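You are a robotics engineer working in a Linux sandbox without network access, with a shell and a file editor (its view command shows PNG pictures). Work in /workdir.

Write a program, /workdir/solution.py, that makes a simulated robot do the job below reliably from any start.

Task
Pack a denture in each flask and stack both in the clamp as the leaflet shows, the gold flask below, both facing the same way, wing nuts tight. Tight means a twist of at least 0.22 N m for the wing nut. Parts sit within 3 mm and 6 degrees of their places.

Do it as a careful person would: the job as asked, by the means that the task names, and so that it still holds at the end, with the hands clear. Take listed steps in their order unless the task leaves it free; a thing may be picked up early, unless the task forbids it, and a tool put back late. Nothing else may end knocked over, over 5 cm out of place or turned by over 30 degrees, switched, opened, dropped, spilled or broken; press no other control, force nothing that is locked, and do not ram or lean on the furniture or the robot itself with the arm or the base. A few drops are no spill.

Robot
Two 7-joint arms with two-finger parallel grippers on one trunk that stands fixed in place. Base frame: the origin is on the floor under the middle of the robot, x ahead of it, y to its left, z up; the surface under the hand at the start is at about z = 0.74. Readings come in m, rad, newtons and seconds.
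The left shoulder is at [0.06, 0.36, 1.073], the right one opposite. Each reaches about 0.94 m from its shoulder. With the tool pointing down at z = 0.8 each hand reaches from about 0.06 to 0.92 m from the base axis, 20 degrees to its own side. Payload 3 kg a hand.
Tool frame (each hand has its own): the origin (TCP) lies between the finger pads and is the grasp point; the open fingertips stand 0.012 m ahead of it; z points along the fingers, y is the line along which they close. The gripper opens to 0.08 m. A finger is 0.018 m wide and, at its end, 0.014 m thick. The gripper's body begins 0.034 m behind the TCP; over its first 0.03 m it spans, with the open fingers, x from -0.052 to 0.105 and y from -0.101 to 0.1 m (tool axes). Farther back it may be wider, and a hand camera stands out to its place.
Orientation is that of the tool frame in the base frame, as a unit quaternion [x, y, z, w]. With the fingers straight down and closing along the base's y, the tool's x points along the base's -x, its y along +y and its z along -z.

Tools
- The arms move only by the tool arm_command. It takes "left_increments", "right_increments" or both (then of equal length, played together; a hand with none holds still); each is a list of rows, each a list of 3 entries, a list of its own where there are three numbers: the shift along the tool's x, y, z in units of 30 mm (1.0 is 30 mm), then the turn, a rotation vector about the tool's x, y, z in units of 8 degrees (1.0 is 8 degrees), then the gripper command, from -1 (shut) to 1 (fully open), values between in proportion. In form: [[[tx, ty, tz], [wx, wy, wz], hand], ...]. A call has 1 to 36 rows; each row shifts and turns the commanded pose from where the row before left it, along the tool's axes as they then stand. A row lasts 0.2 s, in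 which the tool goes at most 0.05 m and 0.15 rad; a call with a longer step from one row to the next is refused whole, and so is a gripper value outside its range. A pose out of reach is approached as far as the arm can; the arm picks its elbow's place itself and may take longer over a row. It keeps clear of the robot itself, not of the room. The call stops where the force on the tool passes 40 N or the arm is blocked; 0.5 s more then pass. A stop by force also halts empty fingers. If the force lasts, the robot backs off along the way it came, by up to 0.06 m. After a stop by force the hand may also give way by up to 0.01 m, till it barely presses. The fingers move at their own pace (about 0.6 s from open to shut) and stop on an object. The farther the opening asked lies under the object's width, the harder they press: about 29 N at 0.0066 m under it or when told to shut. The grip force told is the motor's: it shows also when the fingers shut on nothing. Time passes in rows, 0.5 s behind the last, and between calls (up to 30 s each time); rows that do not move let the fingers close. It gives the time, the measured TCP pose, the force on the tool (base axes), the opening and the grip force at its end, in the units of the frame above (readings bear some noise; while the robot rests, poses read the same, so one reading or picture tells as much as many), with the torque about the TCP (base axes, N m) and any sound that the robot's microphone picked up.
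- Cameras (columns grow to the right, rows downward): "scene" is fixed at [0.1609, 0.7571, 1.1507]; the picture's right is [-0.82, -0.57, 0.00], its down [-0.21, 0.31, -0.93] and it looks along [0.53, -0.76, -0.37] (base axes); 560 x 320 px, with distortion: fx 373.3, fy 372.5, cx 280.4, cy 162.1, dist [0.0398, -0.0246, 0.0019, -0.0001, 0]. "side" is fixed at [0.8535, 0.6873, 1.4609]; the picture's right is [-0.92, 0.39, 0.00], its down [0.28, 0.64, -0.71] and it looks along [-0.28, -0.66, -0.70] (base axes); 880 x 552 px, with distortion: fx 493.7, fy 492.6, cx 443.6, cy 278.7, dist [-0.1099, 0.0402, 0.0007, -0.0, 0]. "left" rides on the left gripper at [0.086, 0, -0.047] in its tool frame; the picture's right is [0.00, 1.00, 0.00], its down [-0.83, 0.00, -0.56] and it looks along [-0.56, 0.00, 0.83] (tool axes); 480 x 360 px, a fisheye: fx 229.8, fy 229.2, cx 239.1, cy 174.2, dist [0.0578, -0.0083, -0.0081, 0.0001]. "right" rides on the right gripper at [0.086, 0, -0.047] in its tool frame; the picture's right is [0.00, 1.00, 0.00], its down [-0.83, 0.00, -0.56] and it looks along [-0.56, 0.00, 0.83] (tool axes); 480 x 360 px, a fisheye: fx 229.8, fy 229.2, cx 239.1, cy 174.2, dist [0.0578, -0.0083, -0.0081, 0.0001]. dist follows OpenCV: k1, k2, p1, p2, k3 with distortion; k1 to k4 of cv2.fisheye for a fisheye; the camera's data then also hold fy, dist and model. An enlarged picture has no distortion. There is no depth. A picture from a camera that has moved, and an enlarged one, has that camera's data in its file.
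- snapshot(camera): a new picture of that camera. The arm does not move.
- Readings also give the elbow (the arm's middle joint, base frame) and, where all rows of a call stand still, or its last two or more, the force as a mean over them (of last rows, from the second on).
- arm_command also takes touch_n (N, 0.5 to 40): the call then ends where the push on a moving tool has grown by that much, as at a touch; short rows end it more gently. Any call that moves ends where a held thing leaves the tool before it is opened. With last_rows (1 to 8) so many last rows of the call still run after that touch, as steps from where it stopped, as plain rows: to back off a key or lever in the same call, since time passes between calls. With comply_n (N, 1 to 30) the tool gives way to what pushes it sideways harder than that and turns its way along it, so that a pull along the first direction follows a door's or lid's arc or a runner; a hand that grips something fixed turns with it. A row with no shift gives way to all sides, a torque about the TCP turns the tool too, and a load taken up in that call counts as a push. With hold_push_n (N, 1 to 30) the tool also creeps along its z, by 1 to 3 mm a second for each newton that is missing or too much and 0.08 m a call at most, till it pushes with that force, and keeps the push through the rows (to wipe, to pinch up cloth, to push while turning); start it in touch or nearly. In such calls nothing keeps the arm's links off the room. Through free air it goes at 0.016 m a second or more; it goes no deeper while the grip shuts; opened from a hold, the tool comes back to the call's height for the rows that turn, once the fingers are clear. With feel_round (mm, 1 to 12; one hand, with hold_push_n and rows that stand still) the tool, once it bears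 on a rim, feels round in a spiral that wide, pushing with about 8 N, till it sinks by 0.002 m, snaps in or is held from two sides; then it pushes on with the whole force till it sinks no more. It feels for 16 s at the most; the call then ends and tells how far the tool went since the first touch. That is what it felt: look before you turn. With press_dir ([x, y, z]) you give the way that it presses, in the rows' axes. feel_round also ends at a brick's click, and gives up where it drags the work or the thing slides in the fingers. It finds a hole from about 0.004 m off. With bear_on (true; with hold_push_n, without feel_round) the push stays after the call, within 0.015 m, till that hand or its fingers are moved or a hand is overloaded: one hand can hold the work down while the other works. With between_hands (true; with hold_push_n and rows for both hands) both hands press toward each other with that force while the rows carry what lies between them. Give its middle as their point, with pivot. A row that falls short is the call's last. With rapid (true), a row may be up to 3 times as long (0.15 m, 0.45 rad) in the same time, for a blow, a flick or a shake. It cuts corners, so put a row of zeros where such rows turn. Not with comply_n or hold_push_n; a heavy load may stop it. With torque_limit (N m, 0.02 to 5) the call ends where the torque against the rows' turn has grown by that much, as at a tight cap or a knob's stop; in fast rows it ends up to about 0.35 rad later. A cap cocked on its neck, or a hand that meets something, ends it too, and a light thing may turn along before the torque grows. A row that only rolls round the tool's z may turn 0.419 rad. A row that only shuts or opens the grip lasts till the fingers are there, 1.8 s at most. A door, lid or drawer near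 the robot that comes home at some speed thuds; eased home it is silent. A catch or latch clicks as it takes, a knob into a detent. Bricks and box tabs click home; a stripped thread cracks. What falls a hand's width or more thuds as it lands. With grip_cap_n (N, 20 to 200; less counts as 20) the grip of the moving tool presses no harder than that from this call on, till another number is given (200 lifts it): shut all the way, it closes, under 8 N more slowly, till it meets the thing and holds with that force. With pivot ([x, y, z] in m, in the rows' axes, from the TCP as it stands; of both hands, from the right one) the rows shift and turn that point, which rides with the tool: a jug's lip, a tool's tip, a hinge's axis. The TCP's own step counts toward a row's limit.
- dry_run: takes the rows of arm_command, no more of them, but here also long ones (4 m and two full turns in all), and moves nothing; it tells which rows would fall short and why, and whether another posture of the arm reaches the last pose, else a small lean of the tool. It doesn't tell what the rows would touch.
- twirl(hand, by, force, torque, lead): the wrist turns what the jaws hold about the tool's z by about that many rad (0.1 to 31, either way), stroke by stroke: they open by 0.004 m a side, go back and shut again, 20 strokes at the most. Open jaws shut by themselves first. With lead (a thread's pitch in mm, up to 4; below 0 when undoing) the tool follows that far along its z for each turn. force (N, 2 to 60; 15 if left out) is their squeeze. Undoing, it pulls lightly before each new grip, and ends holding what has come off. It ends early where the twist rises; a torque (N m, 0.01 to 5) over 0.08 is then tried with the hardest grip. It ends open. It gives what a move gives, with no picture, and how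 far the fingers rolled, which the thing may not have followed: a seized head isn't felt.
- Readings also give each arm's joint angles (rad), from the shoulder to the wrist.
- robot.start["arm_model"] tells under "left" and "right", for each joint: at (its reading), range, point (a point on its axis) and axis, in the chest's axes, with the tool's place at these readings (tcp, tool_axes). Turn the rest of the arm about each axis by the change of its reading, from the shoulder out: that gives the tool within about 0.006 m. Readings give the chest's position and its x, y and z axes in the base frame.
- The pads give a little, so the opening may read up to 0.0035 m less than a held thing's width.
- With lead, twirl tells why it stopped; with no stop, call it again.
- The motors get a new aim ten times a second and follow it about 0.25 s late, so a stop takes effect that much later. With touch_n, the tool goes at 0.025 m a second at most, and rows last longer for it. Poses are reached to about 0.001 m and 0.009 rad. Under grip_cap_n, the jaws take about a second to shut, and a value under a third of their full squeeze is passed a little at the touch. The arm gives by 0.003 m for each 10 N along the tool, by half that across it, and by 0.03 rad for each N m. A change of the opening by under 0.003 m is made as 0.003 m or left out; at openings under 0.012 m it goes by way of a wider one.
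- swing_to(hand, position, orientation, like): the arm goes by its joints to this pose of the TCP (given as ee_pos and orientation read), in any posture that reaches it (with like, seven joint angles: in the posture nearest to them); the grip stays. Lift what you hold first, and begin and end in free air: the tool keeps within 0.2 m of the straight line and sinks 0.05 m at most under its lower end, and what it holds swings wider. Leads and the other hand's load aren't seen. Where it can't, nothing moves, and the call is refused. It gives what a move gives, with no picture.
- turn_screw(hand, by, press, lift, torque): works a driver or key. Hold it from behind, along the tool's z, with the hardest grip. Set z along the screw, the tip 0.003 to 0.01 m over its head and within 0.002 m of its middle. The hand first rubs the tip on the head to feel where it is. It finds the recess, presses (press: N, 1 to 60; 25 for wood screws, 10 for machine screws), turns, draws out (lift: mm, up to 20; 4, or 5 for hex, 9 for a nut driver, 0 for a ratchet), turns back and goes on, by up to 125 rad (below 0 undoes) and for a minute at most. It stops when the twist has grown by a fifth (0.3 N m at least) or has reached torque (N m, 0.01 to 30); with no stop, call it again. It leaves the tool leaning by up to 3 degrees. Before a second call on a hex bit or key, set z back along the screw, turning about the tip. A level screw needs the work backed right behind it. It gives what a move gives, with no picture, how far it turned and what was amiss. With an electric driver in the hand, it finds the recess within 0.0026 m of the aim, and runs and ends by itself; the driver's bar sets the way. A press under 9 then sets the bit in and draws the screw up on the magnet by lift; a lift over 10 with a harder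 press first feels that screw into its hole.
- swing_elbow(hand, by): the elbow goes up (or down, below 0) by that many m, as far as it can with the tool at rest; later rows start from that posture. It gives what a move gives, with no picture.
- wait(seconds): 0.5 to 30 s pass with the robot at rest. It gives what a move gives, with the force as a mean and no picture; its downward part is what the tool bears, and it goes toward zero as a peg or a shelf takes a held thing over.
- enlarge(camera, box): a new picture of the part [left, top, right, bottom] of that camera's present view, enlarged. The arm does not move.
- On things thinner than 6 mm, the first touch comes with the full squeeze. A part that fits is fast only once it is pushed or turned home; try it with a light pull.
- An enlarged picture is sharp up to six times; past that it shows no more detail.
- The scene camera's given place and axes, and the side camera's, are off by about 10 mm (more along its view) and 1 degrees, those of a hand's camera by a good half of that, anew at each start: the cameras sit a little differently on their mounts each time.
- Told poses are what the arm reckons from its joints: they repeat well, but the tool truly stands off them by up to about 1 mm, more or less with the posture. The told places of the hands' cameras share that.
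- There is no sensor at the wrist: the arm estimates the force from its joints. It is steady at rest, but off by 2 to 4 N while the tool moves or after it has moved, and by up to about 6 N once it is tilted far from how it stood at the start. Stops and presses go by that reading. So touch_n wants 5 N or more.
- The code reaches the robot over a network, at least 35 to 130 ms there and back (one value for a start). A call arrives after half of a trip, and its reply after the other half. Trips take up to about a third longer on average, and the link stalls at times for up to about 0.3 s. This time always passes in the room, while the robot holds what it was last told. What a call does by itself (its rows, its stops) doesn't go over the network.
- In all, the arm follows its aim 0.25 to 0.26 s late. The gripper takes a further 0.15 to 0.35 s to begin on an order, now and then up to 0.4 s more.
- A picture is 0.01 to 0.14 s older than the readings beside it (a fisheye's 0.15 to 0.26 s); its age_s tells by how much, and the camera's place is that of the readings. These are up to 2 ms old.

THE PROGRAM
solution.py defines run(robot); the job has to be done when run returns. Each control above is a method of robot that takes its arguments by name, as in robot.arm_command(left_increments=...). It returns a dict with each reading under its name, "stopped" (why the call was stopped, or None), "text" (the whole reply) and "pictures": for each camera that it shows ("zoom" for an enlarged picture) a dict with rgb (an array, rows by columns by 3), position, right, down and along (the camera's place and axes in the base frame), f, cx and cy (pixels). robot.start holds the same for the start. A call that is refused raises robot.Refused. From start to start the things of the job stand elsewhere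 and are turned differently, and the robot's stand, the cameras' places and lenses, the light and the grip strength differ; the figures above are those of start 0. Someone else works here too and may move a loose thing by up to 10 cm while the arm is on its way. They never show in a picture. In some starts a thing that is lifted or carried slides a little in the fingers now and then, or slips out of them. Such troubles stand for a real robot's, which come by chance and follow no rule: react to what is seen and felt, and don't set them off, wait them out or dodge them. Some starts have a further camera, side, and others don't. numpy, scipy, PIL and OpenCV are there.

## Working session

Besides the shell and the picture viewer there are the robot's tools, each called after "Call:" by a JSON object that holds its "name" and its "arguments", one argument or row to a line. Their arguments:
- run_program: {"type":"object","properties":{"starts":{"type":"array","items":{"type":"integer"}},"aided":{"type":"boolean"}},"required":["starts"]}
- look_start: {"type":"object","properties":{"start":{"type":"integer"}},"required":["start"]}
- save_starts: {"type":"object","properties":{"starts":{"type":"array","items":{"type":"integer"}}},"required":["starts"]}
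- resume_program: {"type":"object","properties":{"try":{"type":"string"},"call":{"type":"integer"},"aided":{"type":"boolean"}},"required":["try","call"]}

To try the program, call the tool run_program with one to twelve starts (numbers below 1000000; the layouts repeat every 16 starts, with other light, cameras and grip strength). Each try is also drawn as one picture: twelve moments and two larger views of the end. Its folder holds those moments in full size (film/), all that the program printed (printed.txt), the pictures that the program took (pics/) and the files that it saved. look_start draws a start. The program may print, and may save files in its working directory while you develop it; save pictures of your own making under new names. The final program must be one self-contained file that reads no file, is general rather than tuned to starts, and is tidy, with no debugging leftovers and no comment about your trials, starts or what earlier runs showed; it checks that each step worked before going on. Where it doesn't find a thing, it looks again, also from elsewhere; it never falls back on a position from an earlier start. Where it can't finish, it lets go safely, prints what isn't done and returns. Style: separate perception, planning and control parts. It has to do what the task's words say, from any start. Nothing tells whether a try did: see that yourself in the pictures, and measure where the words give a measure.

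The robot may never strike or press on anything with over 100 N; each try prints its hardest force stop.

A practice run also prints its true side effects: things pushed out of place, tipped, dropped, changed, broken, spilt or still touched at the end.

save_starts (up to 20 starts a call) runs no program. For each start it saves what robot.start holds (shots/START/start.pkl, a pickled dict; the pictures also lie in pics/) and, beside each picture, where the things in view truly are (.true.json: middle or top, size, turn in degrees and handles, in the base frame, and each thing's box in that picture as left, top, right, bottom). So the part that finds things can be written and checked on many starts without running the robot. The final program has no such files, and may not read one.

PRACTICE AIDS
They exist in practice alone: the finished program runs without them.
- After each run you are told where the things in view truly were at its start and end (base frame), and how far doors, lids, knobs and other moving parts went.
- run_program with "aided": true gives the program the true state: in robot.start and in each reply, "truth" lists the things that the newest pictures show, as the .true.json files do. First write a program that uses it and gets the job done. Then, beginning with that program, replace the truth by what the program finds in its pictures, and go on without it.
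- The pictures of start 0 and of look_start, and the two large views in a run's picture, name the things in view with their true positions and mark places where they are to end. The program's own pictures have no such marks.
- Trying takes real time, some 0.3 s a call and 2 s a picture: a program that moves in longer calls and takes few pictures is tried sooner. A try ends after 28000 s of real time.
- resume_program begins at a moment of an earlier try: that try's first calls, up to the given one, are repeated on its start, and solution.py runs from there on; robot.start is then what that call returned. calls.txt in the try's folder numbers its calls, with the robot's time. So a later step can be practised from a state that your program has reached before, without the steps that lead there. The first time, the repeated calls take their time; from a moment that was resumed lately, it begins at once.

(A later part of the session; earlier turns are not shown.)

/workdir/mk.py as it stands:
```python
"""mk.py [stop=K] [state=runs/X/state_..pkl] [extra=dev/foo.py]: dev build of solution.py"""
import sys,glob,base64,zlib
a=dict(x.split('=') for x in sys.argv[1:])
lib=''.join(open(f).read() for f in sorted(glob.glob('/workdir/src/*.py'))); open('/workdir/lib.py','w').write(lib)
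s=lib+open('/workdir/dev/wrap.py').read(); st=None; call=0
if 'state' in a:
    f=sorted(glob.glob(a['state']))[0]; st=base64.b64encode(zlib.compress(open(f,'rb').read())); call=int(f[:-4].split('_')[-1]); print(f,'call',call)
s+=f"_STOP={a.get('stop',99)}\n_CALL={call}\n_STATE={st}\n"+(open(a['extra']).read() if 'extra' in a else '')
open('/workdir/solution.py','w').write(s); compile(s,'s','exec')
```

View /workdir/tmp/m.png

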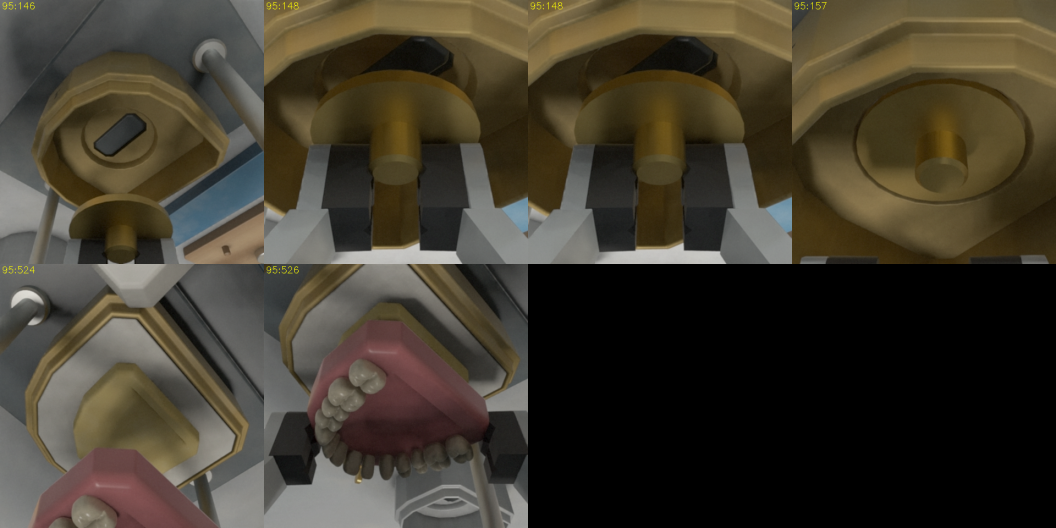

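```bash
cd /workdir; for a in 69:827 82:676 93:732 95:1121 78:740; do st=${a%:*}; n=${a#*:}; echo "== $a"; grep -B7 "#$n MISHAP" runs/035_start$st/log.txt | cut -c1-110 | sed 's/ d\[.*//'; grep read_survey runs/035_start$st/log.txt | sed -E 's/ (clamp|bottom|disc|mould|denture|top|lid|bar|nut|board)\([^ ]*//g' | cut -c1-170 | tail -3; done; python mk.py stop=15 'state=runs/035_start68/state_14_725*'
```

```text
== 69:827
  #813 fit_anyh/fit WASHER 0.42 [667.0 472.8 737.9|36.2 10.9 -1.7]
  #818 fit_anyh/fit WASHER 0.25 [615.0 -235.3 750.9|0.0 0.0 14.8]
  #818 fit_anyh/fit WASHER 0.31 [608.1 -240.5 747.1|33.6 15.8 2.3]
  #823 fit_anyh/fit WASHER 0.57 [713.7 430.2 759.0|0.0 0.0 2.6]
  #823 fit_anyh/fit WASHER 0.55 [713.5 429.9 759.7|-1.8 7.2 0.6]
  #827 fit_anyh/fit WASHER 0.22 [718.1 493.5 756.9|-0.0 0.0 3.5]
  #827 fit_anyh/fit WASHER 0.32 [724.6 490.8 758.0|-54.5 17.7 40.1]
  #827 MISHAP no washer in sight
  #97 read_survey spring(750,131)0.92 spring(573,-206)0.88 washer(664,-168)0.88 washer(832,-299)0.73 spring(665,473)0.56 spring(714,518)0.37 washer(901,-114)0.53 washer(7
  #613 read_survey spring(751,131)0.91 spring(573,-206)0.85 washer(491,-200)0.86 washer(667,432)0.46 washer(664,-168)0.88 spring(665,473)0.61 spring(714,516)0.41 washer(6
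  #900 read_survey spring(595,-96)0.94 spring(594,28)0.92 washer(596,-96)0.60 washer(646,-294)0.89 washer(812,-90)0.47 washer(666,477)0.44 washer(667,434)0.44 washer(736,
== 82:676
  #667 fit_part/look_bac WASHER 0.83 [555.0 3.7 925.3|-0.6 0.2 -39.5]
  #667 => look_bac 0.92* 0.92 0.92 [554.3 3.8 924.4|0.0 0.0 -45.0]
STEP 16 washer call 667 t=946 cpu=165
  #672 fit_anyh/fit WASHER 0.56 [509.7 140.2 741.1|-0.0 0.0 4.7]
  #672 fit_anyh/fit WASHER 0.61 [509.6 140.6 740.8|0.9 -2.6 -8.0]
  #676 fit_anyh/fit WASHER 0.18 [912.1 187.5 753.6|0.0 -0.0 -7.8]
  #676 fit_anyh/fit WASHER 0.47 [922.7 189.0 736.8|44.8 1.6 -3.6]
  #676 MISHAP no washer in sight
  #96 read_survey spring(784,341)0.91 spring(912,-191)0.85 washer(629,119)0.91 washer(748,276)0.82 spring(957,171)0.38 washer(911,196)0.41
  #750 read_survey spring(554,3)0.94 spring(432,25)0.94 washer(554,3)0.68 washer(510,140)0.90 washer(863,133)0.50 washer(925,-93)0.41 washer(461,-41)0.36
== 93:732
STEP 16 washer call 717 t=1087 cpu=288
  #722 fit_anyh/fit WASHER 0.34 [720.4 481.6 738.4|0.0 -0.0 0.2]
  #722 fit_anyh/fit WASHER 0.41 [716.0 480.6 743.3|35.6 -9.0 6.1]
  #727 fit_anyh/fit WASHER 0.09 [870.9 -53.2 747.3|0.0 -0.0 -0.5]
  #727 fit_anyh/fit WASHER 0.47 [871.4 -44.7 758.0|45.1 -0.1 0.4]
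  #732 fit_anyh/fit WASHER 0.08 [862.1 -3.7 763.6|0.0 0.0 3.5]
  #732 fit_anyh/fit WASHER 0.36 [864.2 2.5 768.4|44.3 -0.1 0.2]
  #732 MISHAP no washer in sight
  #96 read_survey spring(859,80)0.86 spring(847,18)0.86 washer(795,81)0.75 washer(897,337)0.68 spring(856,4)0.37 washer(717,483)0.47 washer(866,-53)0.42 washer(860,3)0.37
  #805 read_survey spring(649,-40)0.95 spring(655,84)0.93 washer(650,-40)0.83 washer(761,62)0.88 washer(787,431)0.40 washer(277,-287)0.39 washer(768,444)0.37 washer(836,-
== 95:1121
  #1114 FEEL ["right joints allow a turn about the tool's z of: [1.222, -5.236]", 'the right tool went since t
  #1116 lower 1.0 F[-2.4 -0.2 10. ]
  #1117 open_to 24.0 gap 24.4 N 0 F[-1.  0.  2.] [657.9 -49.5 917.2|-28.0 29.0 45.1]
  #1121 fit_part/look_bac SPRING 0.70 [649.7 -41.2 902.3|-0.0 0.0 101.9]
  #1121 fit_part/look_bac SPRING 0.72 [649.7 -41.3 902.2|-0.2 0.2 104.8]
  #1121 => look_bac 0.14 0.93* 0.94 [649.2 -41.1 902.5|-0.0 0.0 101.9]
STEP 14 spring call 1121 t=1715 cpu=447
  #1121 MISHAP no spring in sight
  #464 read_survey spring(785,-137)0.91 spring(856,-51)0.87 washer(856,-7)0.84 washer(884,276)0.75 washer(867,26)0.54 washer(718,485)0.46 washer(866,78)0.44 washer(784,46
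  #649 read_survey spring(784,-137)0.92 spring(855,-51)0.86 washer(855,-6)0.84 washer(884,276)0.75 washer(365,75)0.53 washer(865,46)0.44 washer(717,485)0.41 washer(781,42
  #1196 read_survey spring(649,-41)0.94 spring(775,-236)0.83 washer(856,-9)0.85 washer(885,276)0.75 washer(790,396)0.49 washer(782,428)0.46 washer(865,-42)0.44 washer(718
== 78:740
  #730 lower 0.6 F[0.3 0.7 7.2]
  #731 open_to 24.0 gap 24.6 N 0 F[2. 0. 1.] [631.4 106.7 922.3|-0.2 9.4 89.9]
  #735 fit_part/look_bac SPRING 0.88 [631.8 109.3 902.8|-0.0 -0.0 -107.8]
  #735 fit_part/look_bac SPRING 0.91 [631.8 109.3 902.9|0.0 0.3 -107.9]
  #735 => look_bac 0.93* 0.93 0.94 [631.7 108.6 901.7|0.0 0.0 -105.0]
STEP 15 washer call 735 t=1038 cpu=226
  #740 fit_anyh/fit WASHER 0.61 [779.8 87.3 746.2|0.0 0.0 0.1]
  #740 MISHAP no way to take the washer
  #96 read_survey spring(811,-138)0.90 spring(760,197)0.90 washer(805,43)0.87 washer(779,87)0.86 washer(915,197)0.52 washer(722,458)0.37 washer(908,-48)0.41 washer(724,49
  #214 read_survey spring(810,-138)0.92 spring(759,196)0.91 washer(780,87)0.87 washer(806,43)0.86 spring(976,264)0.38 washer(916,200)0.49 washer(910,-52)0.57
  #814 read_survey spring(507,102)0.95 spring(631,109)0.94 washer(779,87)0.87 washer(806,43)0.86 washer(912,-77)0.45 washer(923,212)0.45 washer(766,99)0.36
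runs/035_start68/state_14_725.pkl call 725
```

Call:
{"name": "resume_program", "arguments": {
  "try": "035_start68",
  "call": 725
}}

```text
start 68: the program ran to its end; ended at 1167 s after 59 calls; force stops 0; side effects: none; picture: runs/036_start68/film.png
truly, at the start (base frame, m): flask clamp middle [0.609, 0.057, 0.843], turned -90.0 degrees; gold flask bottom middle [0.429, 0.184, 0.756], turned 75.0 degrees; knock-out disc middle [0.781, 0.338, 0.747], turned 115.0 degrees; plaster mould middle [0.398, 0.322, 0.754], turned -36.0 degrees; upper denture middle [0.551, 0.323, 0.748], turned -20.0 degrees; gold flask top middle [0.742, 0.23, 0.758], turned -76.0 degrees; gold flask lid middle [0.684, 0.362, 0.749], turned -85.0 degrees; silver flask bottom middle [0.556, -0.14, 0.756], turned 168.0 degrees; knock-out disc middle [0.773, -0.19, 0.747], turned -80.0 degrees; plaster mould middle [0.521, -0.277, 0.754], turned -131.0 degrees; upper denture middle [0.625, -0.322, 0.748], turned 84.0 degrees; silver flask top middle [0.675, -0.104, 0.758], turned -91.0 degrees; silver flask lid middle [0.669, -0.219, 0.749], turned -90.0 degrees; pressure bar middle [0.704, 0.05, 0.746], turned -92.0 degrees; red spring middle [0.777, 0.417, 0.751], turned -71.0 degrees; thick washer middle [0.79, -0.175, 0.747], turned 130.0 degrees
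truly, at the end (base frame, m): flask clamp middle [0.609, 0.057, 0.843], turned -90.0 degrees; gold flask bottom middle [0.609, 0.057, 0.77], turned 90.0 degrees; knock-out disc middle [0.61, 0.058, 0.769], turned 80.0 degrees; plaster mould middle [0.609, 0.058, 0.781], turned 90.0 degrees; upper denture middle [0.608, 0.057, 0.795], turned 90.0 degrees; gold flask top middle [0.609, 0.058, 0.799], turned 91.0 degrees; gold flask lid middle [0.609, 0.058, 0.82], turned 91.0 degrees; silver flask bottom middle [0.609, 0.058, 0.838], turned 91.0 degrees; knock-out disc middle [0.609, 0.057, 0.837], turned -45.0 degrees; plaster mould middle [0.609, 0.058, 0.849], turned 92.0 degrees; upper denture middle [0.608, 0.058, 0.863], turned 92.0 degrees; silver flask top middle [0.609, 0.058, 0.867], turned 91.0 degrees; silver flask lid middle [0.609, 0.058, 0.888], turned 91.0 degrees; pressure bar middle [0.609, 0.057, 0.896], turned -90.0 degrees; red spring middle [0.61, 0.119, 0.913], turned -44.0 degrees; thick washer middle [0.39, 0.041, 0.743], turned -64.0 degrees
STEP 15 washer call 784 t=1167 cpu=94
```

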